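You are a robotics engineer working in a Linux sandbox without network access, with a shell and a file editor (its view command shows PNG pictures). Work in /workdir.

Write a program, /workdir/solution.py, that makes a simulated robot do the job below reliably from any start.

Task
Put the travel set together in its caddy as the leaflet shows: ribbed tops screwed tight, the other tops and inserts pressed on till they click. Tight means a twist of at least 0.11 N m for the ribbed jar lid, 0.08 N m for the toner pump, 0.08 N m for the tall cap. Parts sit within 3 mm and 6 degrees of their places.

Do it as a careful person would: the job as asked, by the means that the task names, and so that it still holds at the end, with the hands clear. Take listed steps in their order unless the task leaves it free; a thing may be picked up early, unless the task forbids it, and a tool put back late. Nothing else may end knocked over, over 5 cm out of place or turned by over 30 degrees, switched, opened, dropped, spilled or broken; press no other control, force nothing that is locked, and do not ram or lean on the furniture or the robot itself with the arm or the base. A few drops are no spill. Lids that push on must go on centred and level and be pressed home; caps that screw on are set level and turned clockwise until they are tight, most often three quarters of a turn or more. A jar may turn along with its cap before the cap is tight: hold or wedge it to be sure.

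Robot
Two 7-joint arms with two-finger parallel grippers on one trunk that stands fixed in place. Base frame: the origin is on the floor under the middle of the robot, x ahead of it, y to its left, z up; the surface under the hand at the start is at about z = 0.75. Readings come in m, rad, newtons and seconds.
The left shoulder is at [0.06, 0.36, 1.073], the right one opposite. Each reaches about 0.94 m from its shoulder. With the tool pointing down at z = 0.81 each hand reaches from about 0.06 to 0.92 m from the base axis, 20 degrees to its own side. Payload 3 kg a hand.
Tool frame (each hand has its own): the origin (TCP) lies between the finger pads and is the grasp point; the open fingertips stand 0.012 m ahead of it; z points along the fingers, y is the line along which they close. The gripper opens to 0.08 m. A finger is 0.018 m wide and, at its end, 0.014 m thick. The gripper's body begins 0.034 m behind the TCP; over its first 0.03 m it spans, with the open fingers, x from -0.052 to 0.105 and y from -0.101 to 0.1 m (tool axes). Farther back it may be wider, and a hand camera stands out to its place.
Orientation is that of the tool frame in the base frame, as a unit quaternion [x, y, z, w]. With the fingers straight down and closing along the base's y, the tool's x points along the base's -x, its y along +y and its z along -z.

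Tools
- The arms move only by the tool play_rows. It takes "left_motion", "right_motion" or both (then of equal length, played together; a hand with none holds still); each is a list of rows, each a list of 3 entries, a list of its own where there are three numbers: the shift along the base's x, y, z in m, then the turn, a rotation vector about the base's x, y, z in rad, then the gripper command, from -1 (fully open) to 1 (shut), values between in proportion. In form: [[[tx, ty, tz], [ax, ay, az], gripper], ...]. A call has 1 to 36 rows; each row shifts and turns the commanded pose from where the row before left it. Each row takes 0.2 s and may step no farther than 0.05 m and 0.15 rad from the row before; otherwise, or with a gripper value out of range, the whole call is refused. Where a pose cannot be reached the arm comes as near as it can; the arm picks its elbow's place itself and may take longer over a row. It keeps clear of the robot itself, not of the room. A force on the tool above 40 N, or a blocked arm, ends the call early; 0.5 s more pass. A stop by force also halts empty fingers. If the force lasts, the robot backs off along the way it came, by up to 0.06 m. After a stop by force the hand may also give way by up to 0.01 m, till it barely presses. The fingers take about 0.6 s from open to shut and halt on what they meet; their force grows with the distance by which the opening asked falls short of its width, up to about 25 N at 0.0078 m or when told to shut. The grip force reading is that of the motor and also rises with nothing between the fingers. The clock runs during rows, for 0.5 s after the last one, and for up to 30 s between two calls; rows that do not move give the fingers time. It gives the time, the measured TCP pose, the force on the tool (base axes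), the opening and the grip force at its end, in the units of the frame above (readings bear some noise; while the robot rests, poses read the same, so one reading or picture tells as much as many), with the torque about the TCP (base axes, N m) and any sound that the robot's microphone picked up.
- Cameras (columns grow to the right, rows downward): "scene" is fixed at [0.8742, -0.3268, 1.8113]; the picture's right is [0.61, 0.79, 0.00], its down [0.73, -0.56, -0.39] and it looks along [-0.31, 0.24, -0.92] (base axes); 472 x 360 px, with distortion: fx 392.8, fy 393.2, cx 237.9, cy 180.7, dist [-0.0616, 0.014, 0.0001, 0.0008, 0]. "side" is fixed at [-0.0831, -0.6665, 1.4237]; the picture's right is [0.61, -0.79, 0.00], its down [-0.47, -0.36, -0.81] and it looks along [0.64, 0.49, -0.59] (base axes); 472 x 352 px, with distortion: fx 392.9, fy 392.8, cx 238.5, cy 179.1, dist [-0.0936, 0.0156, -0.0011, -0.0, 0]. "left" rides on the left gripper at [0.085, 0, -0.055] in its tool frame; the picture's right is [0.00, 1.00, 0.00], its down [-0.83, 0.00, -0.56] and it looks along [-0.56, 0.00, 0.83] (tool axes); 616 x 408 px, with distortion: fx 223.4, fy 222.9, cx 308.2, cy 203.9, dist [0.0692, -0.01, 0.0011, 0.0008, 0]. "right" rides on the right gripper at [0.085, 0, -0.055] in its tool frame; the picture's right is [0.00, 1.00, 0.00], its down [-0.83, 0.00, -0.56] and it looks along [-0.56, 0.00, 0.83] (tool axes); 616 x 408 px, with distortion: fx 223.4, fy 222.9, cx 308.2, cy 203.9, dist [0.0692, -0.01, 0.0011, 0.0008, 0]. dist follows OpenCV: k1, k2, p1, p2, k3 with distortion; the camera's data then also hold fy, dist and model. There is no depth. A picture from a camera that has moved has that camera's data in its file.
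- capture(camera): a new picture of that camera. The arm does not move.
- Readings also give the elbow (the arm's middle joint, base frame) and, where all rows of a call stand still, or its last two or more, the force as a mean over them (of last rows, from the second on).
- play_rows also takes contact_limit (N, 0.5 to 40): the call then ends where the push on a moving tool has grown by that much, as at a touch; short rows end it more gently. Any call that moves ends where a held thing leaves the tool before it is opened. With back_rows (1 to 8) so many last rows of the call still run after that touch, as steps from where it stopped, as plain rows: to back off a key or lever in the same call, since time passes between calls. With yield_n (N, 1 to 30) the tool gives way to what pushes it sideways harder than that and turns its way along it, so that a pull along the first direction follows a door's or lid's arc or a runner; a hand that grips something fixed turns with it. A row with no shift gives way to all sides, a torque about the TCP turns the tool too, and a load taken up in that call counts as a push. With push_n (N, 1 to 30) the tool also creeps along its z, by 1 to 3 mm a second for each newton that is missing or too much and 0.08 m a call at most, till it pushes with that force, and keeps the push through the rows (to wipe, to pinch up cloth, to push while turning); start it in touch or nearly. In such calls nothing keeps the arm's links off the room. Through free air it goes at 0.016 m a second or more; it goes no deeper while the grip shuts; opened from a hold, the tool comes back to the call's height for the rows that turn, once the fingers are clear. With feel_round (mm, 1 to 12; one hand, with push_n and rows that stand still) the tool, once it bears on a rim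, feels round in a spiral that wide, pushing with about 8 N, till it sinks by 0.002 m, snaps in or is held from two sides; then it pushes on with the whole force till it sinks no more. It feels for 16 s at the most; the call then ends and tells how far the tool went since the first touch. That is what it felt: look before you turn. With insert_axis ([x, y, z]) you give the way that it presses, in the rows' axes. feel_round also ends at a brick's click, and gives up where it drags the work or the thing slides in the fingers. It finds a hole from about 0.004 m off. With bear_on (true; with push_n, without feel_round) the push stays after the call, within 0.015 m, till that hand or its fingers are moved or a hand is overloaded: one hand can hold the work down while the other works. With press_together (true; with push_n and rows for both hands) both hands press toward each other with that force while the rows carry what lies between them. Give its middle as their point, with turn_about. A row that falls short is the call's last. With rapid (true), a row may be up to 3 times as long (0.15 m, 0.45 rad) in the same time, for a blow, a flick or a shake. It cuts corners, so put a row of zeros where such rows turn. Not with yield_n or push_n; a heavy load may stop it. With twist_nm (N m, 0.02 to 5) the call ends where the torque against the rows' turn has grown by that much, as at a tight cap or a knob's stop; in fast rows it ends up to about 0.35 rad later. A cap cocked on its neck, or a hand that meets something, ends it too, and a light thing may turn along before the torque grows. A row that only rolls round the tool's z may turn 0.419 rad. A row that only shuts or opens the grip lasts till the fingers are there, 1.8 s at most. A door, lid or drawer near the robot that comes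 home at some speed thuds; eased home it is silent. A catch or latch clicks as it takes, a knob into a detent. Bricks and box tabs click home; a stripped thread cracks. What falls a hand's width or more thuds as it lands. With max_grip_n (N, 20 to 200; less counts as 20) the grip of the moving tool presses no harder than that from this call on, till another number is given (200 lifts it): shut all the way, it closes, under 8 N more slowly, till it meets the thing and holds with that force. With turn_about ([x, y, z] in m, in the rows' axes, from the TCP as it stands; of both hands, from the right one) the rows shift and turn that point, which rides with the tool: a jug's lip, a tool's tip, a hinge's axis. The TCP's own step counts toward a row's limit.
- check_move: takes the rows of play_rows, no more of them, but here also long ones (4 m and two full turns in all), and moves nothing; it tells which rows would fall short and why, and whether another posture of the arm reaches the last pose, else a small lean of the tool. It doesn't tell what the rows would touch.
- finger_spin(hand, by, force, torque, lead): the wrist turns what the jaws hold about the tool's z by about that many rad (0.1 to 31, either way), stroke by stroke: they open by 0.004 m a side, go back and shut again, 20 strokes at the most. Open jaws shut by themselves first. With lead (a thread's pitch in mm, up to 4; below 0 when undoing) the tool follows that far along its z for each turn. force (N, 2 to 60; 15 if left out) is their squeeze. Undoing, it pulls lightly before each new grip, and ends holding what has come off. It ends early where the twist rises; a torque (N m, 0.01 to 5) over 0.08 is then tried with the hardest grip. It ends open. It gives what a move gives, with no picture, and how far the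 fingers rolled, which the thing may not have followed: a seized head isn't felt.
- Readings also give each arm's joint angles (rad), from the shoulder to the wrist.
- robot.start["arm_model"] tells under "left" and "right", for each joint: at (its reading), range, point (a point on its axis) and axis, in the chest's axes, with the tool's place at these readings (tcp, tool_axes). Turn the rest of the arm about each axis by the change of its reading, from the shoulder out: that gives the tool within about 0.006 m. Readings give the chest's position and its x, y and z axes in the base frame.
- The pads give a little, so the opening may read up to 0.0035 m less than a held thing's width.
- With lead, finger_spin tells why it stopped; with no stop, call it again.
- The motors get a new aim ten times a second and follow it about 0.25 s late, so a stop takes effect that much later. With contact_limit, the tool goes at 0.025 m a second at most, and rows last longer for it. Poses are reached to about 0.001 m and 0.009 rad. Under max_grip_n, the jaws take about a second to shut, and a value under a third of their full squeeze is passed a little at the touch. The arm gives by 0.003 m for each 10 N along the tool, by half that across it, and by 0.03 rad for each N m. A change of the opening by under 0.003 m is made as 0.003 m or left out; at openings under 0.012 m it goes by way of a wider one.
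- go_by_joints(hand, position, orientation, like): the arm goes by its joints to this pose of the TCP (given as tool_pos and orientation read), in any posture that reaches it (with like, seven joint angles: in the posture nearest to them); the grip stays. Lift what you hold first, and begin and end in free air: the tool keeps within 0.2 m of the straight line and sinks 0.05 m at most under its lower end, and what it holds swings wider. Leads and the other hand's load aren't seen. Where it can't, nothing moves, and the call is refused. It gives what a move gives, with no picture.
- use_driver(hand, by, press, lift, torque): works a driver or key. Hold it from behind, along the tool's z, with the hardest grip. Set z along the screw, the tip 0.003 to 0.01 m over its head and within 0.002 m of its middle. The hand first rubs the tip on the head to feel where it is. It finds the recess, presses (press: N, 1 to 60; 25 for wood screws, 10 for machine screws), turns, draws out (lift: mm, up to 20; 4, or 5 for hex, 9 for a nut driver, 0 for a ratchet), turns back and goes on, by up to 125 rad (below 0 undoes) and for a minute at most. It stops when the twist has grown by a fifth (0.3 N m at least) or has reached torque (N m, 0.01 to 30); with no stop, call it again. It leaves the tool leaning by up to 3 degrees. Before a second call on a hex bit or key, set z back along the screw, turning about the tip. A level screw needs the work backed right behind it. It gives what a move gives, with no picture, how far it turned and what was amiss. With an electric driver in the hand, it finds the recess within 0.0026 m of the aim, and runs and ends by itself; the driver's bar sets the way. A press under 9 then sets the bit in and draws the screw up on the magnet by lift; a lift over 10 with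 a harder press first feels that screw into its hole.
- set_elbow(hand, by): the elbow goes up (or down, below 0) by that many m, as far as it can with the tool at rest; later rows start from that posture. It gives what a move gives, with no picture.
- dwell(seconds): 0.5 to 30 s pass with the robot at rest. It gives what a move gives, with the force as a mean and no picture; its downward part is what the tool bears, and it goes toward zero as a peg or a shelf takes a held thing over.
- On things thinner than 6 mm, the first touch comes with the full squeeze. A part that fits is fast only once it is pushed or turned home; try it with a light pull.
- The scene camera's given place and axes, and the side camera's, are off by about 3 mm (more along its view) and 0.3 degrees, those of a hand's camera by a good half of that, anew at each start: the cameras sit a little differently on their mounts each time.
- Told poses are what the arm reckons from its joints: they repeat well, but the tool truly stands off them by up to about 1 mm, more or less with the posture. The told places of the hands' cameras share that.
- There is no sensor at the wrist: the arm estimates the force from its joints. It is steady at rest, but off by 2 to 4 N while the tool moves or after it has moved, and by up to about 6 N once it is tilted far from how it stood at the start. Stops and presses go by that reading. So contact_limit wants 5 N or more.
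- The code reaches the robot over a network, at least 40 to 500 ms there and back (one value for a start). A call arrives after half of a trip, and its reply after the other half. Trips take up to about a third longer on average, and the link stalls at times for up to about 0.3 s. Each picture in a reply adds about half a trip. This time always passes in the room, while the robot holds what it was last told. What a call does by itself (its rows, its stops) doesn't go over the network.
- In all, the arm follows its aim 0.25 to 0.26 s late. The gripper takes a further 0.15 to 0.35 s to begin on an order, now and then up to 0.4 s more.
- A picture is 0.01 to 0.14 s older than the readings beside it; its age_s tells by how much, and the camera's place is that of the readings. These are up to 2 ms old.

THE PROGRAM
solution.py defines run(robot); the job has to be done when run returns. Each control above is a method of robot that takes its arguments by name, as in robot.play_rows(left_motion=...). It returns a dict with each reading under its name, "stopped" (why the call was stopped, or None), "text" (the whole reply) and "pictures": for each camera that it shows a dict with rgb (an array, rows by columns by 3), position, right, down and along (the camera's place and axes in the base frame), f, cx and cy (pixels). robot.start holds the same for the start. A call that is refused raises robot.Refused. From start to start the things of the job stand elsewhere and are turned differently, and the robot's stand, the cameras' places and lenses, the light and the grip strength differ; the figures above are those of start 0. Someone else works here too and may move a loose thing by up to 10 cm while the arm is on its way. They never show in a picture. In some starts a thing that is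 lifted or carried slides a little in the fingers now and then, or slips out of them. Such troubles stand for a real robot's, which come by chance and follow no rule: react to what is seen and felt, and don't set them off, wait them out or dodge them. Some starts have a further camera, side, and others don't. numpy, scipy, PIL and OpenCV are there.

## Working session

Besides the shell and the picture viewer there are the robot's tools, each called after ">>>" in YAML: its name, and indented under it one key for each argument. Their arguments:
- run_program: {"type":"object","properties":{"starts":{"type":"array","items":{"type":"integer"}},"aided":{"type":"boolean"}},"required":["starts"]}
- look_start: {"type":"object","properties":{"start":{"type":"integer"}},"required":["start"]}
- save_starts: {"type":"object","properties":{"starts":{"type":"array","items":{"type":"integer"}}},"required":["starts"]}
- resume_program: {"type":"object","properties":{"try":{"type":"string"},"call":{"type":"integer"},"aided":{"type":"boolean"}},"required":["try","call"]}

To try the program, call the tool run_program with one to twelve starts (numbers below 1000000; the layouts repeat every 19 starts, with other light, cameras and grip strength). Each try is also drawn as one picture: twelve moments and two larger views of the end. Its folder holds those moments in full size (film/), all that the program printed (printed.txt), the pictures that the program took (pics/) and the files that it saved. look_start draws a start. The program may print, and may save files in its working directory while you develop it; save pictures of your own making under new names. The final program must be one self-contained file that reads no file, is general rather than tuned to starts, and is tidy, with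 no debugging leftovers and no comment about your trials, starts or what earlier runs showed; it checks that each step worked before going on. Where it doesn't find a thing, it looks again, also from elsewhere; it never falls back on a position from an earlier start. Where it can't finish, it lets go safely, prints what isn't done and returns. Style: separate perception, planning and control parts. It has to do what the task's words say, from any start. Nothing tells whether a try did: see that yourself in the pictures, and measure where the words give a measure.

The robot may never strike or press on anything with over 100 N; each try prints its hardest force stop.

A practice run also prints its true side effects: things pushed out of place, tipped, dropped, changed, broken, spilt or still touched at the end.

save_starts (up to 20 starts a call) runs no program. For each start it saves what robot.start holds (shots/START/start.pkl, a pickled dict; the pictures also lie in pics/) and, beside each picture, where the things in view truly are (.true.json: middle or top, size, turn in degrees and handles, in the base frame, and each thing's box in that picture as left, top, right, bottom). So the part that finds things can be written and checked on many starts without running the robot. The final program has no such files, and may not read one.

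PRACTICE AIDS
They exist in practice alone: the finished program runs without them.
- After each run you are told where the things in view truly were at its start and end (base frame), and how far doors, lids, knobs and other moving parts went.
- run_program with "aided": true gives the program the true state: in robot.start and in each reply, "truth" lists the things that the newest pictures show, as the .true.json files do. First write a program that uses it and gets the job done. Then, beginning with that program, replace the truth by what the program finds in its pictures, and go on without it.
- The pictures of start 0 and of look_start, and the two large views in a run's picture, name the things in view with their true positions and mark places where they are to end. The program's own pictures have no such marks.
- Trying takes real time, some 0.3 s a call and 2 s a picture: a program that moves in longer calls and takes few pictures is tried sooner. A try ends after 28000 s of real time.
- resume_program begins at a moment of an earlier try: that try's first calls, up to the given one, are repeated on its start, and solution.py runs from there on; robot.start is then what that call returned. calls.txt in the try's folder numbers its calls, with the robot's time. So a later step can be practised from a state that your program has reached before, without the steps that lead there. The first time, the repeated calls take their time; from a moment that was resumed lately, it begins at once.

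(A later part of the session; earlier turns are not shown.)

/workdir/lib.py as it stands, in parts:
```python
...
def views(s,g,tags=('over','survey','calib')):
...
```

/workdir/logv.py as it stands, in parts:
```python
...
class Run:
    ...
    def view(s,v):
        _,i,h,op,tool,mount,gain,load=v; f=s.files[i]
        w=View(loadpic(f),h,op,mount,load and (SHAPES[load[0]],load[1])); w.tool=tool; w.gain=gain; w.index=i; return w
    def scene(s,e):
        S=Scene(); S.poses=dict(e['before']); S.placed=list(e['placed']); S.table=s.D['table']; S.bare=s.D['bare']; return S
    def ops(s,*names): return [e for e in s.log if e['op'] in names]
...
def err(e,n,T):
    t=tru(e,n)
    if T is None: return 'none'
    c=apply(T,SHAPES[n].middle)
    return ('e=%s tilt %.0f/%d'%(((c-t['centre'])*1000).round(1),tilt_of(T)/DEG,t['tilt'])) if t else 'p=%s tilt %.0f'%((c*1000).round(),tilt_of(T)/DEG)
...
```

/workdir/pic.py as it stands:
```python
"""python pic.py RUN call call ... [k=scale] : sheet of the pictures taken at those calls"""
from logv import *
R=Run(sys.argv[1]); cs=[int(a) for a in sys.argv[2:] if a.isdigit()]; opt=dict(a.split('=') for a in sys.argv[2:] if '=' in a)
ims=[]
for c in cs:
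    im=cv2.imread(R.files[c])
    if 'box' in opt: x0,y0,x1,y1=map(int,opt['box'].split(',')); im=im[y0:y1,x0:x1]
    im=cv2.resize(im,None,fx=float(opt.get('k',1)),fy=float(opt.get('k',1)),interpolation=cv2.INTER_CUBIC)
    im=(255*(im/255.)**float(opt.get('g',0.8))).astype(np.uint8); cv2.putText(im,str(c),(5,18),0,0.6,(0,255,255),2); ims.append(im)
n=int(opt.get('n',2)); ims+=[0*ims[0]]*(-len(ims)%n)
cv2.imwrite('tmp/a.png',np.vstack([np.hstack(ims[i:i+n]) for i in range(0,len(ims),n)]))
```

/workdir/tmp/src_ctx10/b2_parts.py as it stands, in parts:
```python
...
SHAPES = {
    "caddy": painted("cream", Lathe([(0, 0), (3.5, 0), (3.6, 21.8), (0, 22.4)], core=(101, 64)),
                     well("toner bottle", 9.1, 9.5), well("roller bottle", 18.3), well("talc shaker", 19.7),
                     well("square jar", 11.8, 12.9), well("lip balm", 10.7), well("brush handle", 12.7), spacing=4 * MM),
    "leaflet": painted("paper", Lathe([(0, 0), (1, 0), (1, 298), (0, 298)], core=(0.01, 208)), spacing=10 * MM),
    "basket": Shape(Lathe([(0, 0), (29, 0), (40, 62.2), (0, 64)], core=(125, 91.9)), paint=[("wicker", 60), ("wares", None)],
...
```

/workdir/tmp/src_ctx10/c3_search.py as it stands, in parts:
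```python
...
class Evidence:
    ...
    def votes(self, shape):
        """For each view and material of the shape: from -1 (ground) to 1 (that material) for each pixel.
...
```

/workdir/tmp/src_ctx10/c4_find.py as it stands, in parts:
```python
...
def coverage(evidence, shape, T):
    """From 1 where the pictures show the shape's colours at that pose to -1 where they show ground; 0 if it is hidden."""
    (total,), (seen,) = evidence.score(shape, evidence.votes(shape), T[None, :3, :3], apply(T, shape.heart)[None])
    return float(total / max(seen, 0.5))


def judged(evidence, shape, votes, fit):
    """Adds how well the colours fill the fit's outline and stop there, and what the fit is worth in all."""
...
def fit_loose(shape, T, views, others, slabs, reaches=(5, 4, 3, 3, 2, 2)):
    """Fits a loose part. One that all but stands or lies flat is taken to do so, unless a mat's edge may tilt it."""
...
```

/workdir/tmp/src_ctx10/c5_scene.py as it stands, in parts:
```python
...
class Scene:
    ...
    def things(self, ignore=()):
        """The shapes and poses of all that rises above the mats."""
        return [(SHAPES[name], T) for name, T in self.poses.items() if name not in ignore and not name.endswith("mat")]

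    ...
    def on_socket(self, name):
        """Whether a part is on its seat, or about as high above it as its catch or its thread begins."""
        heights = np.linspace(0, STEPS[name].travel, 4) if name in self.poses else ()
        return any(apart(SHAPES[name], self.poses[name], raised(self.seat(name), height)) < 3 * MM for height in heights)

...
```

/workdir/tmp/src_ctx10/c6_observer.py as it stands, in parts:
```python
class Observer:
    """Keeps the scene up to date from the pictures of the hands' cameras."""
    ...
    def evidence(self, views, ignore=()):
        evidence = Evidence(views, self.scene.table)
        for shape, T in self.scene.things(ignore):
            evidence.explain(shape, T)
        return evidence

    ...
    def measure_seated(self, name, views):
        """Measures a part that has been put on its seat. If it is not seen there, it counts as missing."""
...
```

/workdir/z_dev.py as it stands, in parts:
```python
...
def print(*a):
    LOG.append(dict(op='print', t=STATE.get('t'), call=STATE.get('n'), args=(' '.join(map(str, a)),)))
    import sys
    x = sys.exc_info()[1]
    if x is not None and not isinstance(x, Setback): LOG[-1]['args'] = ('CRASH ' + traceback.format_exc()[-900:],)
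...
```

```bash
cd /workdir; cat src/b1_shapes.py src/b5_job.py src/c4_find.py src/c5_scene.py
```

```text
# ======================================================================================================================
# Models of the parts
# ======================================================================================================================


class Lathe:
    """A profile of (radius, height) in mm, swept round the z axis, or round a rectangular core for a square body.

    The profile runs from the underside up the outside to the top. A hollow lathe only lends its rims as edges.
    """

    CELL = 0.25 * MM
    BORDER = 6 * MM

    def __init__(self, profile, core=(0, 0), centre=(0, 0), hollow=False):
        self.profile = np.array(profile, float) * MM
        self.core, self.centre, self.hollow = np.array(core) * MM, np.array(centre) * MM, hollow
        steps = np.diff(self.profile, axis=0)
        self.lengths = np.linalg.norm(steps, axis=1)
        self.normals = unit(np.c_[steps[:, 1], -steps[:, 0]])
        self.radius = self.profile[:, 0].max()
        self._field = None

    def perimeter(self, radius, spacing):
        """Points on the core and outward directions, about evenly spaced round a section of that radius."""
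        count = max(3, int(round(np.pi / 2 * radius / spacing)))
        bases, ways = [], []
        for quarter in range(4):
            angles = (quarter + (np.arange(count) + 0.5) / count) * np.pi / 2
            arc = np.c_[np.cos(angles), np.sin(angles)]
            corner, following = self.core * np.sign(arc[0]), self.core * np.sign([-arc[0, 1], arc[0, 0]])
            flat = int(round(np.linalg.norm(following - corner) / spacing))
            bases += [np.tile(corner, (count, 1)), corner + np.outer((np.arange(flat) + 0.5) / max(flat, 1), following - corner)]
            ways += [arc, np.tile(level((quarter + 1) * np.pi / 2)[:2], (flat, 1))]
        return np.vstack(bases) + self.centre, np.vstack(ways)

    def distance(self, points):
        """Signed distance of points to the solid."""
        low = self.profile[:, 1].min() - self.BORDER
        if self._field is None:
            r, z = np.meshgrid(np.arange(0, self.radius + self.BORDER, self.CELL),
                               np.arange(low, self.profile[:, 1].max() + self.BORDER, self.CELL), indexing="ij")
            outline = (np.vstack([self.profile, self.profile[::-1] * [-1, 1]]) / MM).astype(np.float32)
            inside = [cv2.pointPolygonTest(outline, (a, b), True) for a, b in zip(r.ravel() / MM, z.ravel() / MM)]
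            self._field = -MM * np.array(inside, np.float32).reshape(r.shape)
        x = np.maximum(np.abs(points[..., 0] - self.centre[0]) - self.core[0], 0)
        y = np.maximum(np.abs(points[..., 1] - self.centre[1]) - self.core[1], 0)
        i, j = np.sqrt(x * x + y * y) / self.CELL, (points[..., 2] - low) / self.CELL
        ci, cj = np.minimum(i, self._field.shape[0] - 1), np.clip(j, 0, self._field.shape[1] - 1)
        return self._field[(ci + 0.5).astype(int), (cj + 0.5).astype(int)] + np.hypot(i - ci, j - cj) * self.CELL

    def surface(self, spacing):
        """Points on the surface, their normals and the area that each stands for."""
        points, normals, areas = [], [], []
        for a, b, normal, length in zip(self.profile[:-1], self.profile[1:], self.normals, self.lengths):
            rows = max(1, int(round(length / spacing)))
            for r, z in a + np.outer((np.arange(rows) + 0.5) / rows, b - a):
                bases, ways = self.perimeter(r, spacing)
                points.append(np.c_[bases + r * ways, np.full(len(ways), z)])
                normals.append(np.c_[normal[0] * ways, np.full(len(ways), normal[1])])
                areas.append(np.full(len(ways), (2 * np.pi * r + 4 * self.core.sum()) * length / rows / len(ways)))
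        if self.core.all():
            counts = np.ceil(2 * self.core / spacing).astype(int)
            face = (np.array(list(np.ndindex(*counts))) + 0.5) / counts * 2 * self.core - self.core
            for (_, z), way in ((self.profile[0], -UP), (self.profile[-1], UP)):
                points.append(np.c_[face, np.full(len(face), z)])
                normals.append(np.tile(way, (len(face), 1)))
                areas.append(np.full(len(face), 4 * self.core.prod() / len(face)))
        return np.vstack(points), np.vstack(normals), np.concatenate(areas)

    def filled(self):
        """The lathe with its bores closed."""
        heights = self.profile[:, 1]
        first, last = np.flatnonzero(heights == heights.min())[-1], heights.argmax()
        wall = [point for point in self.profile[first:last + 1] if point[0] > 0]
        return Lathe(np.array([(0, heights.min()), *wall, (0, heights.max())]) / MM, self.core / MM)

    def lifted(self, by):
        return Lathe((self.profile + [0, by]) / MM, self.core / MM, self.centre / MM, self.hollow)

    def rims(self, spacing):
        """For the points round each corner of the profile: place, tangent, normals of both faces, convex, sharp."""
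        rows = []
        for (r, z), before, after in zip(self.profile[1:-1], self.normals[:-1], self.normals[1:]):
            bases, ways = self.perimeter(r, spacing)
            ones = np.ones(len(ways))
            sharp = before @ after < 0.6 or (min(abs(before[1]), abs(after[1])) < 0.2 and before @ after < 0.8)
            rows.append(np.c_[bases + r * ways, z * ones, -ways[:, 1], ways[:, 0], 0 * ones,
                              before[0] * ways, before[1] * ones, after[0] * ways, after[1] * ones,
                              (before[0] * after[1] > before[1] * after[0]) * ones, sharp * ones])
        return np.vstack(rows)

    def limbs(self, eye, spacing):
        """Place, tangent and normal of points where the sight from the eye grazes the outer wall."""
        rows = []
        for a, b, (out, up), length in zip(self.profile[:-1], self.profile[1:], self.normals, self.lengths):
            if out < 0.1 or self.hollow:
                continue
            count = max(1, int(round(length / spacing)))
            line = a + np.outer((np.arange(count) + 0.5) / count, b - a)
            for side in (-1, 1):
                base, way = self.centre, None
                for _ in range(3 if self.core.any() else 1):
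                    sight = eye[:2] - base
                    cosine = (out * a[0] - up * (eye[2] - a[1])) / (out * np.hypot(*sight) + 1e-9)
                    way = level(heading(sight) + side * np.arccos(cosine))[:2] if abs(cosine) < 1 else None
                    if way is None:
                        break
                    base = self.centre + self.core * np.sign(way)
                if way is not None:
                    rows.append(np.c_[base + line[:, :1] * way, line[:, 1],
                                      np.tile([*(-up * way), out, *(out * way), up], (count, 1))])
        return rows


class Shape:
    """A body made of lathes. Its paint lists materials, each with the height in mm up to which it reaches."""

    def __init__(self, *lathes, paint, spacing=2.5 * MM):
        self.lathes, self.paint, self.spacing = lathes, paint, spacing
        self.solids = [lathe for lathe in lathes if not lathe.hollow]
        self.height = max(lathe.profile[:, 1].max() for lathe in self.solids)
        self.half_width = max(lathe.radius + lathe.core.max() for lathe in self.solids)
        self.radius = max(lathe.radius + np.linalg.norm(lathe.core) for lathe in self.solids)
        self.square = self.solids[0].core.any()
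        self.bore = self.solids[0].profile[1, 0] * (self.solids[0].profile[0, 1] > 0)
        self.clear = paint[0][0] == "haze"
        self.middle = np.array([0, 0, self.height / 2])
        self.reach = np.hypot(self.radius, self.height / 2)
        self.rims = np.vstack([lathe.rims(spacing) for lathe in lathes])
        self.points, self.normals, self.areas, self.coats = self.skin(1.6 * spacing)
        self.heart = self.areas @ self.points / self.areas.sum()
        self.cloud = np.vstack([self.rims[self.rims[:, 12] > 0, :3], self.points])

    def skin(self, spacing):
        """Points on the outside, with their normals, the areas that they stand for and their places in the paint."""
        filled = [lathe.filled() for lathe in self.solids]
        points, normals, areas = map(np.concatenate, zip(*(lathe.surface(spacing) for lathe in filled)))
        outer = np.min([lathe.distance(points + 0.8 * MM * normals) for lathe in filled], axis=0) > 0.3 * MM
        coats = np.searchsorted([top for _, top in self.paint[:-1]], points[outer, 2] / MM)
        return points[outer], normals[outer], areas[outer], coats

    @cached_property
    def sparse_skin(self):
        return self.skin(np.sqrt(self.areas.sum() / (150 if self.reach < 0.1 else 500)))

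    @cached_property
    def sparse_cloud(self):
        """Points on the outside, close enough together for no finger to fit between them."""
        cell = 4 * MM if self.reach < 0.1 else 9 * MM
        return self.cloud[np.unique(np.round(self.cloud / cell), axis=0, return_index=True)[1]]

    def width(self, height, within):
        """The greatest width near a height."""
        return 2 * self.cloud[np.abs(self.cloud[:, 2] - height) < within, 1].max(initial=0)

    def distance(self, points):
        return np.min([lathe.distance(points) for lathe in self.solids], axis=0)

    def hides(self, points, eye, margin=-0.2 * MM, step=1.0 * MM, skip=0.8 * MM):
        """Which points the body hides from the eye (all in its own frame)."""
        ways = unit(eye - points)
        along = ((self.middle - points) * ways).sum(1)
        spare = (self.reach + 2 * MM) ** 2 - ((self.middle - points) ** 2).sum(1) + along ** 2
        half = np.sqrt(np.maximum(spare, 0))
        near = np.flatnonzero((spare > 0) & (along + half > skip))
        hidden = np.zeros(len(points), bool)
        if len(near):
            first = np.maximum(along - half, skip)[near, None]
            fractions = np.linspace(0, 1, int(np.clip(1.5 * self.reach / step, 8, 40))) ** 1.5
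            reach = first + ((along + half)[near, None] - first) * fractions
            hidden[near] = (self.distance(points[near, None] + reach[..., None] * ways[near, None]) < margin).any(1)
        return hidden

    def edges(self, eye):
        """The edges seen from the eye: places, tangents, outward normals, and which are outlines, not creases."""
        place, tangent, before, after = (self.rims[:, i:i + 3] for i in (0, 3, 6, 9))
        sight = eye - place
        faces_before, faces_after = (before * sight).sum(1) > 0, (after * sight).sum(1) > 0
        outline = (faces_before != faces_after) & (self.rims[:, 12] > 0)
        crease = (self.rims[:, 13] > 0) & (self.rims[:, 12] > 0) & faces_before & faces_after
        keep = outline | crease
        rows = np.vstack([np.c_[place, tangent, unit(before + after)][keep]]
                         + [limb for lathe in self.lathes for limb in lathe.limbs(eye, self.spacing)])
        is_outline = np.r_[outline[keep], np.ones(len(rows) - keep.sum(), bool)]
        seen = ~self.hides(rows[:, :3], eye)
        return rows[seen, :3], rows[seen, 3:6], rows[seen, 6:], is_outline[seen]


@dataclass
class Step:
    """Where a part goes and how it is handled. Lengths are given in mm and kept in m."""

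    onto: str  # what it goes into or onto
    fit: str  # "loose", "click" or "screw"
    seat: float  # the height of its foot above the foot of that
    travel: float  # how far above its seat it is let go, or meets its catch or its thread
    width: float  # its width where it is held
    hold: float  # the height of the TCP above its foot when it is held from above
    turns: float = 0.0  # the length of its thread

    def __post_init__(self):
        self.seat, self.travel, self.width, self.hold = np.array([self.seat, self.travel, self.width, self.hold]) * MM


# In the order of the leaflet.
STEPS = {
    "brush handle": Step("caddy", "loose", 6, 0, 23.6, 38),
    "lip balm": Step("caddy", "loose", 6, 0, 19.4, 32),
    "square jar": Step("caddy", "loose", 6, 0, 47.2, 33),
    "brush head": Step("brush handle", "click", 45.5, 6.5, 31.2, 15),
    "cream refill": Step("square jar", "loose", 3.5, 4, 32.8, 48),
    "wide cover": Step("brush head", "click", 3.5, 1.5, 31.6, 20),
    "balm cap": Step("lip balm", "click", 31.6, 1.5, 20.4, 19),
    "jar lid": Step("square jar", "screw", 32.3, 3.4, 47.6, 19, 1.25),
    "talc shaker": Step("caddy", "loose", 6, 0, 37.8, 45),
    "roller bottle": Step("caddy", "loose", 6, 0, 34.4, 45),
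    "toner bottle": Step("caddy", "loose", 6, 0, 34.8, 60),
    "sifter": Step("talc shaker", "click", 59.8, 1, 31.8, 20),
    "ball holder": Step("roller bottle", "click", 56.7, 6.2, 25.8, 22),
    "toner pump": Step("toner bottle", "screw", 14, 4.5, 27.2, 75, 1.5),
    "talc cap": Step("talc shaker", "click", 59.8, 1.2, 37.4, 18),
    "roller ball": Step("ball holder", "loose", 10, 5, 20, 19),
    "pump button": Step("toner pump", "click", 79.2, 1.2, 17.6, 16),
    "tall cap": Step("roller bottle", "screw", 56, 3.5, 34.4, 29, 1.25),
    "narrow cover": Step("toner pump", "click", 73.8, 1.4, 26, 20),
}


def carriers(name):
    """The part and those that carry it, down to the one that stands in the caddy."""
    onto = STEPS[name].onto
    return [name] + ([] if onto == "caddy" else carriers(onto))


@cache
def stacked(names):
    """One shape for parts that have been put together; the first of them stands in the caddy."""
    lifts = [sum(STEPS[part].seat for part in carriers(name)[:-1]) for name in names]
    return Shape(*(lathe.lifted(lift) for name, lift in zip(names, lifts) for lathe in SHAPES[name].lathes),
                 paint=SHAPES[names[0]].paint)


FIXTURES = ("left mat", "right mat", "leaflet", "basket", "caddy", "pump stand")




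LOOSE_ORDER = ("square jar", "toner bottle", "jar lid", "talc shaker", "roller bottle", "tall cap", "talc cap", "cream refill",
               "brush handle", "brush head", "lip balm", "toner pump", "sifter", "balm cap", "pump button", "roller ball",
               "ball holder", "wide cover", "narrow cover")
CREDIBLE, CONVINCING, PLAIN = 1.1, 1.4, 2.0
LOW, HIGH = (TABLE, MAT), (TABLE + 20 * MM, TABLE + 23 * MM)  # floors: the table or a mat, and the top of the caddy
CADDY_YAWS = np.arange(8) * np.pi / 8
LEAFLET_LEAN = 31 * DEG
STAND_ON_MAT = pose(None, [88 * MM, 101 * MM, 6 * MM])
PUMP_IN_STAND = pose(None, [0, 0, 3.5 * MM])


def tilt_of(T):
    return angle_between(T[:3, 2], UP)


def lies(T):
    return abs(T[2, 2]) < 0.7


def upright(T, pivot=np.zeros(3)):
    return turned_about(T, swing(T[:3, 2], UP), apply(T, pivot))


def flipped(shape, T):
    return turned_about(T, np.pi * T[:3, 0], apply(T, shape.heart))


def aligned(shape, T, like):
    """The pose turned about the shape's own axis to be as like the other as its symmetry allows."""
    R = T[:3, :3].T @ like[:3, :3]
    angle = np.arctan2(R[1, 0] - R[0, 1], R[0, 0] + R[1, 1])
    return T @ pose(turn((angle - shape.square * wrapped(angle, np.pi / 2)) * UP))


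def apart(shape, A, B):
    """How far the shape's two ends are from each other's places at two poses."""
    ends = [np.zeros(3), 2 * shape.middle]
    return float(np.linalg.norm(apply(A, ends) - apply(B, ends), axis=1).max())


def attitudes(shape):
    """A spread of the ways in which a loose part may lean, lie or stand on its head."""
    slender = shape.height > 4 * shape.half_width
    tilts = [(15, 4), (60, 6), (90, 20 if slender else 10), (180, shape.height < 3 * shape.half_width)]
    spins = [0, 45 * DEG] if shape.square else [0]
    return [turn(way * UP) @ turn([0, tilt * DEG, 0]) @ turn(spin * UP) for tilt, count in tilts
            for way in np.arange(count) * 2 * np.pi / max(count, 1) for spin in spins[:2 if tilt < 30 else 1]]


def floor_under(points, slabs, margin=0.0):
    """The height of the table under each point, or of one of the flat things on it, taken larger by the margin."""
    floor = np.full(np.shape(points)[:-1], TABLE)
    for shape, T in slabs:
        (slab, *wells), local = shape.lathes, apply(inverse(T), points)[..., :2]
        top = np.where((np.abs(local) < slab.core + slab.radius + margin).all(-1), shape.height, 0)
        for well in wells:
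            top[np.linalg.norm(np.maximum(np.abs(local - well.centre) - well.core, 0), axis=-1) < well.profile[-1, 0] - margin] = WELL_FLOOR
        floor = np.maximum(floor, TABLE + top)
    return floor


def unrest(shape, T, slabs):
    """How far a pose would have a thing sink into what it rests on, or float above it."""
    cloud = apply(T, shape.cloud)
    sunk = (floor_under(cloud, slabs, -4 * MM) - cloud[:, 2]).max()
    afloat = (cloud[:, 2] - floor_under(cloud, slabs, 4 * MM)).min()
    return max(sunk - 2 * MM, afloat - 2 * MM, 0.0)


def coverage(evidence, shape, T):
    """From 1 where the pictures show the shape's colours at that pose to -1 where they show ground; 0 if it is hidden."""
    (total,), (seen,) = evidence.score(shape, evidence.votes(shape), T[None, :3, :3], apply(T, shape.heart)[None])
    return float(total / max(seen, 0.5))


def judged(evidence, shape, votes, fit):
    """Adds how well the colours fill the fit's outline and stop there, and what the fit is worth in all."""
    R, heart = fit.pose[None, :3, :3], apply(fit.pose, shape.heart)[None]
    (total,), (seen,) = evidence.score(shape, votes, R, heart)
    (wide_total,), (wide_seen,) = evidence.score(shape, votes, R, heart, 1.5)
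    beyond = (wide_total - total) / max(wide_seen - seen, 0.1)
    fit.fill = float(total / max(seen, 0.1) - max(beyond + 0.2, 0))
    fit.worth = fit.fill * min(seen, 1.3) ** 0.5 + 1.5 * fit.support
    return fit


def candidates(evidence, shape, votes, spots, floors, axes, tumbling, random):
    """The few distinct poses near the spots that cover the shape's colours best."""
    places, axes = map(np.array, zip(*itertools.product(spots, axes)))
    found = []
    for T in climb(evidence, shape, votes, axes, places, floors, tumbling, random):
        marks = apply(T, [np.zeros(3), 2 * shape.middle, [shape.radius * shape.square, 0, 0]])
        if all(np.abs(marks - other).max() > 0.25 * shape.half_width for _, other in found):
            found.append((T, marks))
    return [T for T, _ in found[:4]]


def find_standing(shape, evidence, area, yaws, random, lean=0.0):
    """Finds a large thing that stands on the table at about one of the yaws."""
    votes = evidence.votes(shape)
    axes = [turn(yaw * UP) @ turn([0, lean, 0]) for yaw in yaws]
    spots = [spot for _, spot in evidence.spots(shape, votes, area, [TABLE + shape.heart[2] * np.cos(lean)], 3)]
    spots += [spots[0] + 0.3 * shape.half_width * level(way * np.pi / 2)[:2] for way in range(4)]
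    poses = [raised(T, TABLE - T[2, 3]) for T in candidates(evidence, shape, votes, spots, LOW, axes, False, random)]
    if shape is SHAPES["caddy"]:
        poses += [T @ pose(turn(np.pi * UP)) for T in poses]
    tie = stiffness([10 * MM, 10 * MM, 0.5 * MM], [0.001, 0.001, 0.1])
    fits = [judged(evidence, shape, votes, fit_pose(shape, T, evidence.views, tie, (), (14, 10, 7, 5, 3, 2))) for T in poses]
    return max(fits, key=lambda fit: fit.worth, default=None)


def settled(shape, T, slabs, within=5 * MM):
    """The nearest pose in which a shape stands or lies flat; if that is so near the floor under it, then right on it."""
    up, heart = T[2, :3], apply(T, shape.heart)
    side = level(heading(up) - shape.square * wrapped(heading(up), np.pi / 2))
    T = turned_about(T, swing(T[:3, :3] @ max(UP, -UP, side, key=lambda way: way @ up), UP), heart)
    rise = floor_under(heart, slabs) + resting_heights(shape, T[None, :3, :3])[0] - heart[2]
    return raised(T, rise * (abs(rise) < within))


def fit_loose(shape, T, views, others, slabs, reaches=(5, 4, 3, 3, 2, 2)):
    """Fits a loose part. One that all but stands or lies flat is taken to do so, unless a mat's edge may tilt it."""
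    fit = fit_pose(shape, T, views, stiffness(4 * MM, 0.2), others, reaches, pivot=shape.heart)
    flat = settled(shape, fit.pose, slabs)
    if turn_between(flat, fit.pose) < 14 * DEG:
        tie, cloud = stiffness([3 * MM, 3 * MM, 0.5 * MM], [0.002, 0.002, 0.1]), apply(flat, shape.sparse_cloud)
        flat_fit = fit_pose(shape, flat, views, tie, others, (3, 2, 2), pivot=shape.heart)
        even = floor_under(cloud, slabs, 2 * MM).max() == floor_under(cloud, slabs, -2 * MM).min()
        if flat_fit.support > fit.support - (0.12 if even or turn_between(flat, fit.pose) < 5 * DEG else 0.02):
            return flat_fit
    return fit


def openness(shape, T, views, others, end):
    """How open a cap looks at its foot (0) or its top (1): above 0 if open, below if shut, 0 if out of sight.

    A bore is darker than its rim and than the wall."""
    ring, found = np.array([level(angle * DEG) for angle in range(0, 360, 30)]), []
    for view in views:
        sight = unit(apply(inverse(T), view.eye) - shape.middle)
        disc = np.vstack([0.25 * ring, 0.55 * ring]) * shape.bore + end * shape.height * UP
        rim = ring * (shape.bore + shape.radius) / 2 + end * shape.height * UP
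        wall = [shape.radius * level(heading(sight) + aside) + height * shape.height * UP
                for aside in np.linspace(-0.6, 0.6, 7) for height in (0.35, 0.5, 0.65)]
        if (2 * end - 1) * sight[2] > 0.35 and in_sight(view, apply(T, np.vstack([disc, wall])), others).mean() > 0.9:
            disc, rim, wall = (np.median(sample(view.tones, view.project(apply(T, points))), 0) for points in (disc, rim, wall))
            found.append((rim + 0.5 * wall - 1.5 * disc)[2] - 0.55)
    return float(np.mean(found)) if found else 0.0


def find_loose(name, evidence, area, floors, others, slabs, random):
    """Finds a part that stands, leans or lies within the area, on a floor between those two heights."""
    shape = SHAPES[name]
    votes = evidence.votes(shape)

    def rated(T):
        fit = judged(evidence, shape, votes, fit_loose(shape, T, evidence.views, others, slabs))
        fit.worth -= unrest(shape, fit.pose, slabs) / (10 * MM) + 0.2 * (tilt_of(fit.pose) > 105 * DEG)
        return fit

    spins = [turn(spin * DEG * UP) for spin in ([0, 30, 60] if shape.square else [0])]
    fits, heights = [], floors[0] + np.array([shape.heart[2], shape.half_width])
    for rank, (strength, spot) in enumerate(evidence.spots(shape, votes, area, heights, 12)):
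        best = max([fit.worth for fit in fits], default=0)
        if best > CONVINCING and (rank > 2 or strength < 0.1):
            break
        here = [rated(T) for T in candidates(evidence, shape, votes, [spot], floors, spins, False, random)[:2]]
        if max(fit.worth for fit in here) < PLAIN:
            here += [rated(T) for T in candidates(evidence, shape, votes, [spot], floors, attitudes(shape), True, random)[:3]]
        fits += here
    best = max(fits, key=lambda fit: fit.worth)
    if tilt_of(best.pose) < 45 * DEG:
        return best
    other = rated(flipped(shape, best.pose))
    return other if other.worth > best.worth or shape.clear and not lies(best.pose) else best


def bare_ground(views, table, mats):
    """Points of the table top and its mats, each with the radius of the empty ground round it."""
    cell = 5 * MM
    grid, within = raster(table, cell, 3 * cell)
    places, total = np.dstack([grid, np.full(grid.shape[:2], (TABLE + MAT) / 2)]), 0
    for view in views:
        tones = sample(view.tones, view.project(places))
        seen = in_sight(view, places.reshape(-1, 3)).reshape(grid.shape[:2])
        total = total + seen * np.where(likeness(tones, "wood") + likeness(tones, "mat") > 4 * STRAY, 1, -0.7)
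    empty = (total > 0) | (floor_under(places, mats) > TABLE)
    empty = cv2.morphologyEx(empty.astype(np.uint8), cv2.MORPH_CLOSE, np.ones((3, 3)))
    inland = cv2.distanceTransform(within.astype(np.uint8), cv2.DIST_L2, 5) * cell - 0.025
    radii = np.minimum(cv2.distanceTransform(empty, cv2.DIST_L2, 5) * cell, inland)
    return places[::3, ::3].reshape(-1, 3), radii[::3, ::3].ravel()


class Scene:
    """What is known about the things on the table."""

    def __init__(self):
        self.poses = {}
        self.placed = []
        self.doubtful = []
        self.missing = {}
        self.oriented = set()
        self.table = self.bare = None

    @property
    def mats(self):
        return [(SHAPES[name], self.poses[name]) for name in ("left mat", "right mat") if name in self.poses]

    @property
    def slabs(self):
        """The flat things on which a part may come to rest."""
        return [*self.mats, (SHAPES["caddy"], self.poses["caddy"])]

    @property
    def loose(self):
        return [name for name in self.poses if name in STEPS and name not in self.placed]

    def put(self, name, T):
        """Notes where a part is. The ball always counts as upright."""
        self.poses[name] = pose(None, apply(T, SHAPES[name].middle) - SHAPES[name].middle) if name == "roller ball" else rigid(T)
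        self.missing.pop(name, None)

    def lose(self, name, place):
        """Notes that a part has to be looked for round a place."""
        self.poses.pop(name, None)
        self.oriented.discard(name)
        self.placed = [part for part in self.placed if part != name]
        self.missing[name] = place

    def carry(self, names, T):
        """Moves things together, so that the first of them gets that pose."""
        motion = T @ inverse(self.poses[names[0]])
        self.poses.update({name: rigid(motion @ self.poses[name]) for name in names})

    def things(self, ignore=()):
        """The shapes and poses of all that rises above the mats."""
        return [(SHAPES[name], T) for name, T in self.poses.items() if name not in ignore and not name.endswith("mat")]

    def obstacles(self, ignore=()):
        """Points on the things; the basket counts as taller for its handles and wares."""
        clouds = [apply(T, shape.sparse_cloud * [1, 1, 1.25 if shape is SHAPES["basket"] else 1]) for shape, T in self.things(ignore)]
        return np.vstack([np.zeros((0, 3)), *clouds])

    def seat(self, name):
        """Where a part belongs, going by the nearest of its carriers that is in place."""
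        onto, (x, y) = STEPS[name].onto, WELLS.get(name, (0, 0))
        base = self.poses[onto] if onto == "caddy" or onto in self.placed else self.seat(onto)
        return base @ pose(None, [x * MM, y * MM, STEPS[name].seat])

    def socket(self, name, kind):
        """The pose of a part in its "seat", or of the pump as it hangs in its "stand" or loose in the bottle's "neck"."""
        if kind == "stand":
            return self.poses["pump stand"] @ PUMP_IN_STAND
        return raised(self.seat(name), (kind == "neck") * STEPS[name].travel)

    def on_seat(self, name):
        return name in self.poses and apart(SHAPES[name], self.poses[name], self.seat(name)) < 2.5 * MM

    def on_socket(self, name):
        """Whether a part is on its seat, or about as high above it as its catch or its thread begins."""
        heights = np.linspace(0, STEPS[name].travel, 4) if name in self.poses else ()
        return any(apart(SHAPES[name], self.poses[name], raised(self.seat(name), height)) < 3 * MM for height in heights)

    def depth(self, name, kind):
        """How far the foot of a part in its socket is below the socket's rim."""
        holders = ("pump stand",) if kind == "stand" else ("caddy", *self.stack(name))
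        return max(self.poses[part][2, 3] + SHAPES[part].height for part in holders) - self.socket(name, kind)[2, 3]

    def stack(self, name):
        """The parts that are in place in the well where this one belongs, the lowest first."""
        return tuple(part for part in self.placed if carriers(part)[-1] == carriers(name)[-1])

    def loose_near(self, places, but):
        """The loose parts near any of the places, those first that are the most in a hand's way."""
        gaps = {}
        for name in set(self.loose) - {but}:
            cloud = apply(self.poses[name], SHAPES[name].sparse_cloud)
            distances = np.linalg.norm(cloud[:, None, :2] - np.array(places)[:, :2], axis=2).min(1)
            if distances.min() < 0.13:
                gaps[name] = (distances - 2 * (cloud[:, 2] - TABLE)).min()
        return sorted(gaps, key=gaps.get)

    def free_spots(self, name, shun):
        """A few flat, empty spots with their costs: the more room round them and the nearer to the part, the better."""
        reach, (points, radii) = SHAPES[name].reach, self.bare
        flat = floor_under(points, self.mats, reach + 6 * MM) == floor_under(points, self.mats, -reach - 6 * MM)
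        points = points[flat & (radii > reach + 6 * MM)]
        points[:, 2] = floor_under(points, self.mats)
        gaps = cKDTree(self.obstacles((name,))[:, :2]).query(points[:, :2])[0] - reach
        origin = self.poses.get(name, self.poses["caddy"])[:3, 3]
        costs = 2 * np.linalg.norm(points - origin, axis=1) + 0.03 / np.clip(gaps, MM, 0.12)
        from_mats = np.min([np.abs(apply(inverse(mat), points)[:, :2]).max(1) for _, mat in self.mats], axis=0)
        costs[(gaps < 12 * MM) | (from_mats > 0.3) | (points[:, 0] > self.poses["leaflet"][0, 3])] = np.inf
        for place in shun:
            costs[np.linalg.norm(points[:, :2] - place[:2], axis=1) < 0.14 + reach] = np.inf
        spots = []
        while len(spots) < 12 and np.isfinite(costs).any():
            spots.append((costs.min(), points[costs.argmin()]))
            costs[np.linalg.norm(points - spots[-1][1], axis=1) < 0.06] = np.inf
        return spots
```

```bash
cd /workdir; cat logv.py | head -80; python pic.py 34_53 355 357 359 361 k=1 n=2
```

```text
from lib import *
use('a_','b1','b2','b3','b4','b5','c1','c2','c3','c4','c5','c6','d1','d2')
def rundir(r):
    if '_' in str(r):
        a,b=str(r).split('_'); return f'/workdir/runs/{int(a):03d}_start{b}'
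    return glob.glob(f'/workdir/runs/{int(r):03d}_start*')[0]
class Run:
    def __init__(s,r):
        s.dir=rundir(r); s.D=pickle.load(open(s.dir+'/log.pkl','rb')); s.log=s.D['log']
        fs=sorted((f for f in glob.glob(s.dir+'/pics/*.png') if int(f.split('/')[-1].split('_')[0])>0),key=lambda f:int(f.split('/')[-1].split('_')[0])); cs=[e['call'] for e in s.log if e['op']=='call' and e['name']=='capture']
        s.files=dict(zip(cs,fs[-len(cs):]))
    def view(s,v):
        _,i,h,op,tool,mount,gain,load=v; f=s.files[i]
        w=View(loadpic(f),h,op,mount,load and (SHAPES[load[0]],load[1])); w.tool=tool; w.gain=gain; w.index=i; return w
    def scene(s,e):
        S=Scene(); S.poses=dict(e['before']); S.placed=list(e['placed']); S.table=s.D['table']; S.bare=s.D['bare']; return S
    def ops(s,*names): return [e for e in s.log if e['op'] in names]
def tru(e,n):
    for t in e.get('truth') or []:
        if TRUE_NAME.get(t['name'],t['name'])==n: return t
def err(e,n,T):
    t=tru(e,n)
    if T is None: return 'none'
    c=apply(T,SHAPES[n].middle)
    return ('e=%s tilt %.0f/%d'%(((c-t['centre'])*1000).round(1),tilt_of(T)/DEG,t['tilt'])) if t else 'p=%s tilt %.0f'%((c*1000).round(),tilt_of(T)/DEG)
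def tool_of(o,h): return pose(Rotation.from_quat(o[h+'_orientation']).as_matrix(),o[h+'_tool_pos'])
def callstr(e):
    k=e['k']; o=e.get('reply')
    if o is None: return 'REFUSED %s %s'%(e['name'],e.get('refused'))
    if e['name']=='capture': return '%d capture'%e['call']
    h=k.get('hand') or ('left' if 'left_motion' in k else 'right'); T=tool_of(o,h); r=k.get(h+'_motion',[])
    return '%d t%.0f %s %s n%d d=%s %s-> %s yaw %.0f lean %.1f F=%s Mz %.2f w%.1f g%.0f %s %s'%(e['call'],o['time_s'],e['name'][:4],h[0],len(r),(np.sum([x[0] for x in r],0)*1000).round(1) if r else '',' '.join('%s=%s'%(a[:5],b) for a,b in k.items() if a in('contact_limit','push_n','twist_nm')),(T[:3,3]*1000).round(1),heading(-T[:3,0])/DEG,lean_of(T)/DEG,np.round(o[h+'_wrist_force']).astype(int),o[h+'_torque'][2],o[h+'_width']*1000,o[h+'_grasp_force'],(o['stopped'] or '')[:40],o.get('heard',''))
def line(e):
    op,a=e['op'],e.get('args'); r=e.get('result'); x=' ERR '+e['error'][:90] if 'error' in e else ''
    if op=='call': return '      '+callstr(e)
    head='%s t%.0f %s'%(e['call'],e['t'] or 0,op)
    if op=='confirm': n=a[0]; return '%s %s %s: %s -> %s'%(head,n,r,err(e,n,e['before'].get(n)),err(e,n,e['after'].get(n)))
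    if op=='next_move': return '%s %s -> %s cpu %.0f'%(head,a[0],r and '%s %s lean %.0f w%.0f %s'%(r[1],r[2],lean_of(r[3])/DEG,r[5]*1000,r[6]),e['cpu'])
    if op=='grip_seen': return '%s %s d=%s rot %.1f'%(head,a[0],((r-a[1])[:3,3]*1000).round(1),turn_between(r,a[1])/DEG)
    if op=='follow_socket':
        ch={n:((e['after'][n]-T)[:3,3]*1000).round(1) for n,T in e['before'].items() if n in('caddy','pump stand',carriers(a[0])[-1]) and n in e['after'] and differ(T,e['after'][n])}
        return '%s %s %s %s'%(head,a[0],r,' '.join('%s %s %s'%(n,d,err(e,n,e['after'][n])[:24] if tru(e,n) else '') for n,d in ch.items()))
    if op=='measure_seated': return '%s %s %s'%(head,a[0],err(e,a[0],e['after'].get(a[0])))
    if op=='print': return '%s %s'%(head,a[0])
    if op=='feel_in': return '%s short %s tol %.1f calls %d'%(head,r is not None and round(r*1000,1),a[3]*1000,e['call1']-e['call'])
    if op=='find_parts': return '%s %s'%(head,' | '.join('%s %s'%(n,err(e,n,e['after'].get(n))) for n in a[0] if len(a[0])<5 or n not in e['after'] or (tru(e,n) and np.abs(apply(e['after'][n],SHAPES[n].middle)-tru(e,n)['centre']).max()>0.003)))
    if op=='check_neighbours':
        gone=set(e['before'])-set(e['after']); return '%s %s'%(head,gone) if gone else None
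    if op in('pick','find_socket','place','leave') and not x: return None
    return '%s %s %s%s (%.0fs)'%(head,[b for b in a if isinstance(b,str)],r if isinstance(r,(bool,np.bool_)) else '',x,(e['t1'] or 0)-(e['t'] or 0))
if __name__=='__main__':
    R=Run(sys.argv[1]); lo,hi=(map(int,sys.argv[2:4]) if len(sys.argv)>3 else (0,1e9)); calls=len(sys.argv)>4
    for e in R.log:
        if lo<=(e.get('call') or lo)<=hi and (e['op']!='call' or calls or ('refused' in e and len(sys.argv)<4)):
            l=line(e)
            if l: print(l)
```

View /workdir/tmp/a.png

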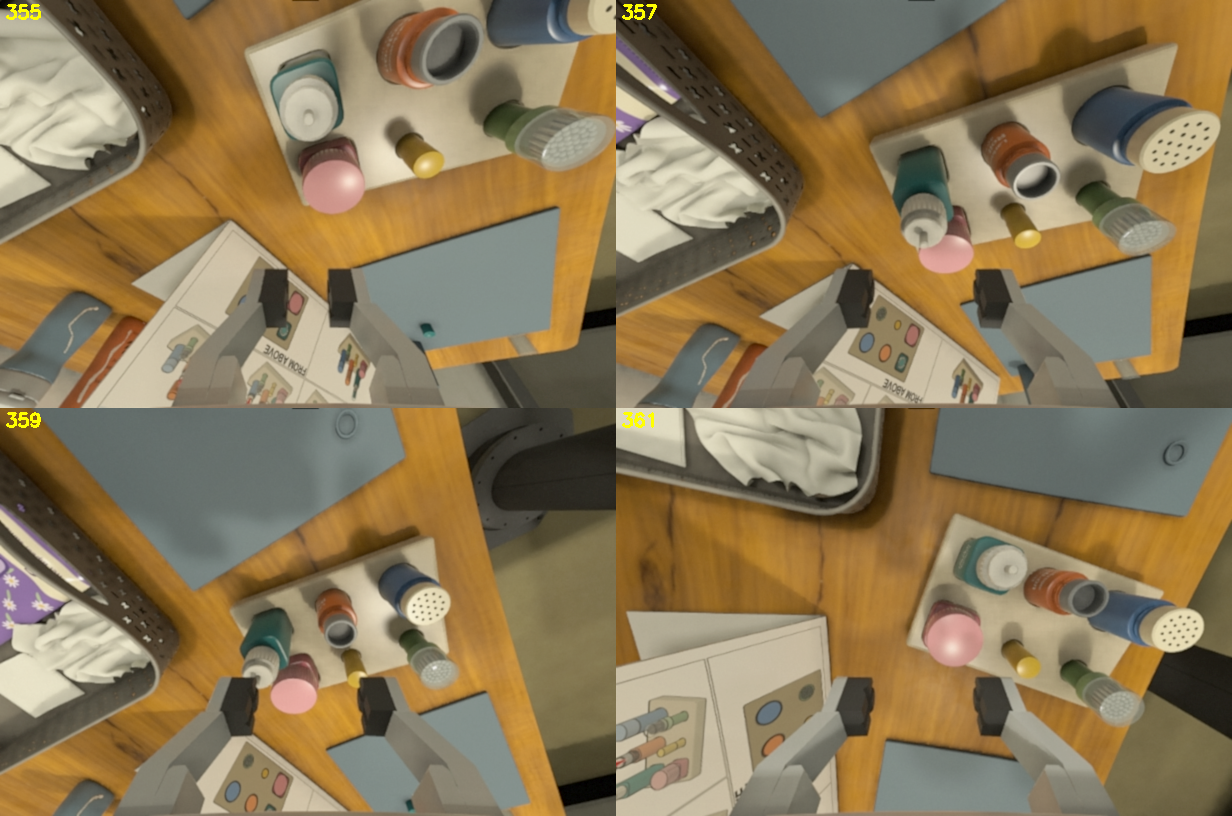

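```bash
cd /workdir; cat src/c3_search.py; cat > t_conf.py <<'EOF'
from logv import *
R=Run(sys.argv[1]); call=int(sys.argv[2])
e=[e for e in R.ops('confirm') if e['call']==call][0]
S=R.scene(e); O=Observer(S); name=e['args'][0]; views=[R.view(v) for v in e['args'][1]]
shape=SHAPES[name]; ev=O.evidence(views,(name,)); before=S.poses[name]
fit=judged(ev,shape,ev.votes(shape),fit_loose(shape,before,views,S.things((name,)),S.slabs,O.CLOSE))
print(fit.worth,fit.fill,fit.support,fit.points,err(e,name,fit.pose),coverage(O.evidence(views[-1:],(name,)),shape,fit.pose))
print(S.on_socket(name))
O.measure_seated(name,views); print(err(e,name,S.poses.get(name)),S.on_socket(name))
EOF
python t_conf.py 34_53 357; grep -l neck runs/03*/printed.txt | head; for r in runs/03[0-4]_start*; do n=$(basename $r | sed 's/^0*//; s/_start/_/'); python logv.py $n 2>/dev/null | grep -H --label=$n -E "neck"; done | head -30
```

```text
MAT_COLOUR = np.array([88.0, 102.0, 105.0])
STRAY = 0.05


def colour_gain(views):
    """The factors that bring a camera's colours to those of the table of materials, judged by the mat."""
    colours = np.vstack([cv2.blur(view.rgb, (3, 3))[20:260:4, ::4].reshape(-1, 3) for view in views]).astype(float)
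    r, g, b = np.log(colours + 4).T
    wood = np.median(g[(r - g > 0.25) & (g - b > 0.6)])
    mat = (b - r > 0.03) & (b - r < 0.5) & (g - r > 0.03) & (np.abs(b - g) < 0.2) & (np.abs(g - wood) < 0.35)
    return (MAT_COLOUR / np.median(colours[mat], 0)).astype(np.float32)


def likeness(tones, material):
    """The density of the material's tones at each pixel's tone."""
    total = 0
    for cloud in np.array(MATERIALS[material]) / 100:
        (a, b, c), spread = cloud[6:], cloud[3:6]
        whiten = np.linalg.inv(np.linalg.cholesky(np.array([[1, a, b], [a, 1, c], [b, c, 1]]) * np.outer(spread, spread)))
        squares = cv2.transform(tones, np.c_[whiten, -whiten @ cloud[:3]]) ** 2
        fall = 1 + cv2.transform(squares, np.full((1, 3), 0.2))
        total = total + np.float32(0.07 * np.linalg.det(whiten) / len(MATERIALS[material])) / (fall * fall) ** 2
    return total


def raster(area, cell, border=0.0):
    """A grid of places that covers a convex polygon and a border round it, and which of them lie in the polygon."""
    low, high = area.min(0) - border, area.max(0) + border
    grid = np.dstack(np.meshgrid(*map(np.arange, low, high, [cell, cell]), indexing="ij"))
    corners = np.round((area - low) / cell).astype(np.int32)[:, ::-1]
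    return grid, cv2.fillConvexPoly(np.zeros(grid.shape[:2], np.uint8), corners, 1) > 0


def around(point, reach, bounds=None):
    """A rectangle round a point, as far as it is within the bounds (a convex polygon)."""
    area = np.asarray(point)[:2] + np.array([[-1, -1], [1, -1], [1, 1], [-1, 1]]) * reach
    if bounds is not None:
        size, common = cv2.intersectConvexConvex(area.astype(np.float32), bounds.astype(np.float32))
        return common[:, 0].astype(float) if size > 0 else area
    return area


def by_rays(view, test):
    """A test of the camera's rays, made on a coarse grid and spread over the whole picture."""
    rows, columns = view.rgb.shape[:2]
    grid = np.dstack(np.meshgrid(np.arange(4, columns, 8), np.arange(4, rows, 8)))
    passed = test(view.rays(grid)).reshape(grid.shape[:2]).astype(np.float32)
    return cv2.resize(passed, (columns, rows), interpolation=cv2.INTER_NEAREST)


def view_depth(view):
    """How far each pixel sees: not at all on the gripper and at the picture's border, else far."""
    depth = 9 * by_rays(view, lambda rays: ~behind_fingers(view, view.eye + rays))
    depth[:4] = depth[-1] = depth[:, 0] = depth[:, -1] = 0
    return depth


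def looks_onto(view, table):
    """1 for the pixels whose rays meet the table top, else 0."""
    sides = np.roll(table, -1, 0) - table

    def test(rays):
        offsets = (view.eye + rays * (TABLE - view.eye[2]) / np.minimum(rays[:, 2:], -1e-3))[:, None, :2] - table
        turns = sides[:, 0] * offsets[..., 1] - sides[:, 1] * offsets[..., 0]
        return (turns > 0).all(1) | (turns < 0).all(1)
    return by_rays(view, test)


def find_table(views):
    """The outline of the wooden table top, as far as the pictures show it."""
    grid, _ = raster(around([0.55, 0], np.array([0.6, 0.9])), 6 * MM)
    places, total = np.dstack([grid, np.full(grid.shape[:2], TABLE)]), 0
    for view in views:
        seen = in_sight(view, places.reshape(-1, 3)).reshape(grid.shape[:2])
        total = total + seen * np.where(likeness(sample(view.tones, view.project(places)), "wood") > 10 * STRAY, 1, -0.3)
    wood = cv2.morphologyEx((total > 0).astype(np.uint8), cv2.MORPH_OPEN, np.ones((5, 5)))
    return cv2.approxPolyDP(cv2.convexHull(grid[wood > 0].astype(np.float32)), 4 * MM, True)[:, 0].astype(float)


class Evidence:
    """What some pictures say about where a thing is, beyond what the table and the known things explain."""

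    def __init__(self, views, table, ground=("wood", "mat")):
        self.views = views
        self.ground = [STRAY + sum(likeness(view.tones, material) for material in ground) for view in views]
        self.depth = [view_depth(view) for view in views]
        self.unclaimed = [looks_onto(view, table).astype(np.float32) for view in views]

    def explain(self, shape, T):
        """Takes a known thing into account: it claims the pixels that look like it and hides what is behind it."""
        cloud = apply(T, shape.cloud)
        for view, ground, depth, unclaimed in zip(self.views, self.ground, self.depth, self.unclaimed):
            ahead = (cloud - view.eye) @ view.camera[:3, 2] > 10 * MM
            if ahead.sum() < 3:
                continue
            outline = cv2.convexHull(np.round(view.project(cloud[ahead])).astype(np.int32))
            inside = cv2.dilate(cv2.fillConvexPoly(np.zeros(depth.shape, np.uint8), outline, 1), np.ones((3, 3))) > 0
            if inside.any():
                own = sum(likeness(view.tones[inside][None], material)[0] for material, _ in shape.paint)
                unclaimed[inside] *= 3 * own < ground[inside]
                away = np.linalg.norm(apply(T, shape.heart) - view.eye) + max(0.0, 2 * (shape.reach - 50 * MM))
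                depth[inside] = np.minimum(depth[inside], away + 0.5 * shape.half_width)

    def votes(self, shape):
        """For each view and material of the shape: from -1 (ground) to 1 (that material) for each pixel.

        Stray colours say nothing against a mat, since things stand on it."""
        found = [np.array([likeness(view.tones, material) for material, _ in shape.paint]) for view in self.views]
        if shape is SHAPES["mat"]:
            found = [own + STRAY for own in found]
        return [np.minimum((own - ground) / (own + ground), unclaimed)
                for own, ground, unclaimed in zip(found, self.ground, self.unclaimed)]

    def lookup(self, k, points):
        """The pixels of points in view k, whether they are in sight, and the unit vectors to its eye."""
        view, depth = self.views[k], self.depth[k]
        pixels = (view.project(points) + 0.5).astype(np.int32)
        u, v = np.clip(pixels[..., 0], 0, depth.shape[1] - 1), np.clip(pixels[..., 1], 0, depth.shape[0] - 1)
        sight = view.eye - points
        away = np.sqrt(np.einsum("...i,...i", sight, sight))
        return u, v, away < depth[v, u], sight / away[..., None]

    def score(self, shape, votes, R, hearts, swell=1.0):
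        """For poses given by axes and hearts: the votes summed over the outline's area, and that area in sight.

        Both are means over the views, in units of the shape's mean outline area."""
        points, normals, areas, coats = shape.sparse_skin
        turns = R.transpose(0, 2, 1)
        points, normals = hearts[:, None] + swell * (points - shape.heart) @ turns, normals @ turns
        total, seen = 0, 0
        for k, vote in enumerate(votes):
            u, v, visible, sight = self.lookup(k, points)
            weights = np.maximum(np.einsum("npi,npi->np", normals, sight), 0) * visible * areas
            total, seen = total + (weights * vote[coats, v, u]).sum(1), seen + weights.sum(1)
        scale = 4 * swell ** 2 / areas.sum() / len(votes)
        return total * scale, seen * scale

    def spots(self, shape, votes, area, heights, count):
        """How strongly and where the shape's colours gather within the area (a convex polygon), the best first."""
        cell = max(4 * MM, shape.half_width / 12)
        grid, within = raster(area, cell, 2 * shape.half_width)
        size = 2 * int(0.7 * shape.half_width / cell) + 1
        best = np.full(grid.shape[:2], -1.0)
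        for height in heights:
            total, seen = 0, 0
            for k, vote in enumerate(votes):
                u, v, visible, _ = self.lookup(k, np.dstack([grid, np.full(grid.shape[:2], height)]))
                total, seen = total + vote[:, v, u].max(0) * visible, seen + visible
            mean = total / (seen + 0.25 * len(votes))
            best = np.maximum(best, cv2.blur(mean, (size, size)) - np.maximum(cv2.blur(mean, (3 * size, 3 * size)) + 0.2, 0))
        found, best = [], np.where(within, best, -2)
        while not found or (len(found) < count and best.max() > max(found[0][0] - 0.7, -0.4)):
            peak = np.unravel_index(best.argmax(), best.shape)
            found.append((best[peak], grid[peak]))
            best[np.linalg.norm(grid - grid[peak], axis=2) < 1.5 * shape.half_width] = -2
        return found


def resting_heights(shape, R):
    """How high the shape's heart is above its lowest point, for each of the axes R."""
    return -(R[:, 2] @ (shape.cloud - shape.heart).T).min(1)


def climb(evidence, shape, votes, R, places, floors, tumbling, random):
    """Improves poses by trial and error, keeping ever fewer of them. Each rests on a floor between those two heights."""
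    places = np.c_[places, np.full(len(places), np.mean(floors))]
    twists = [0.25, 0.25, 0.35] if tumbling else [0, 0, 0.15]
    for keep, trials, reach in ((60, 6, 1.0), (16, 12, 1.0), (10, 14, 0.7), (6, 16, 0.5), (5, 20, 0.3), (4, 20, 0.2), (4, 20, 0.1)):
        n = min(keep, len(R))
        noise = random.normal(size=(n, trials, 6)) * reach * (np.arange(trials) > 0)[:, None]
        R = turn((noise[..., 3:] * twists).reshape(-1, 3)) @ np.repeat(R[:n], trials, 0)
        places = (places[:n, None] + noise[..., :3] * [0.3 * shape.half_width, 0.3 * shape.half_width, 4 * MM]).reshape(-1, 3)
        places[:, 2] = np.clip(places[:, 2], *floors)
        scores = evidence.score(shape, votes, R, places + np.outer(resting_heights(shape, R), UP))[0].reshape(n, trials)
        chosen = (np.arange(n) * trials + scores.argmax(1))[np.argsort(-scores.max(1))]
        R, places = R[chosen], places[chosen]
    hearts = places + np.outer(resting_heights(shape, R), UP)
    return [pose(axes, heart - axes @ shape.heart) for axes, heart in zip(R, hearts)]
1.032144575586642 -0.012027384733936846 0.6951215439986054 218 e=[ 0.6 -0.3 -0.1] tilt 0/0 -0.020887248830647367
True
e=[ 0.4 -0.4 -0.4] tilt 1/0 True
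33_53:304 t539 next_move toner pump -> toner pump left lean 50 w27 neck cpu 4
33_53:313 t559 insert ['left', 'neck']  (14s)
34_53:334 t569 next_move toner pump -> toner pump left lean 50 w27 neck cpu 3
34_53:343 t588 insert ['left', 'neck']  (14s)
```

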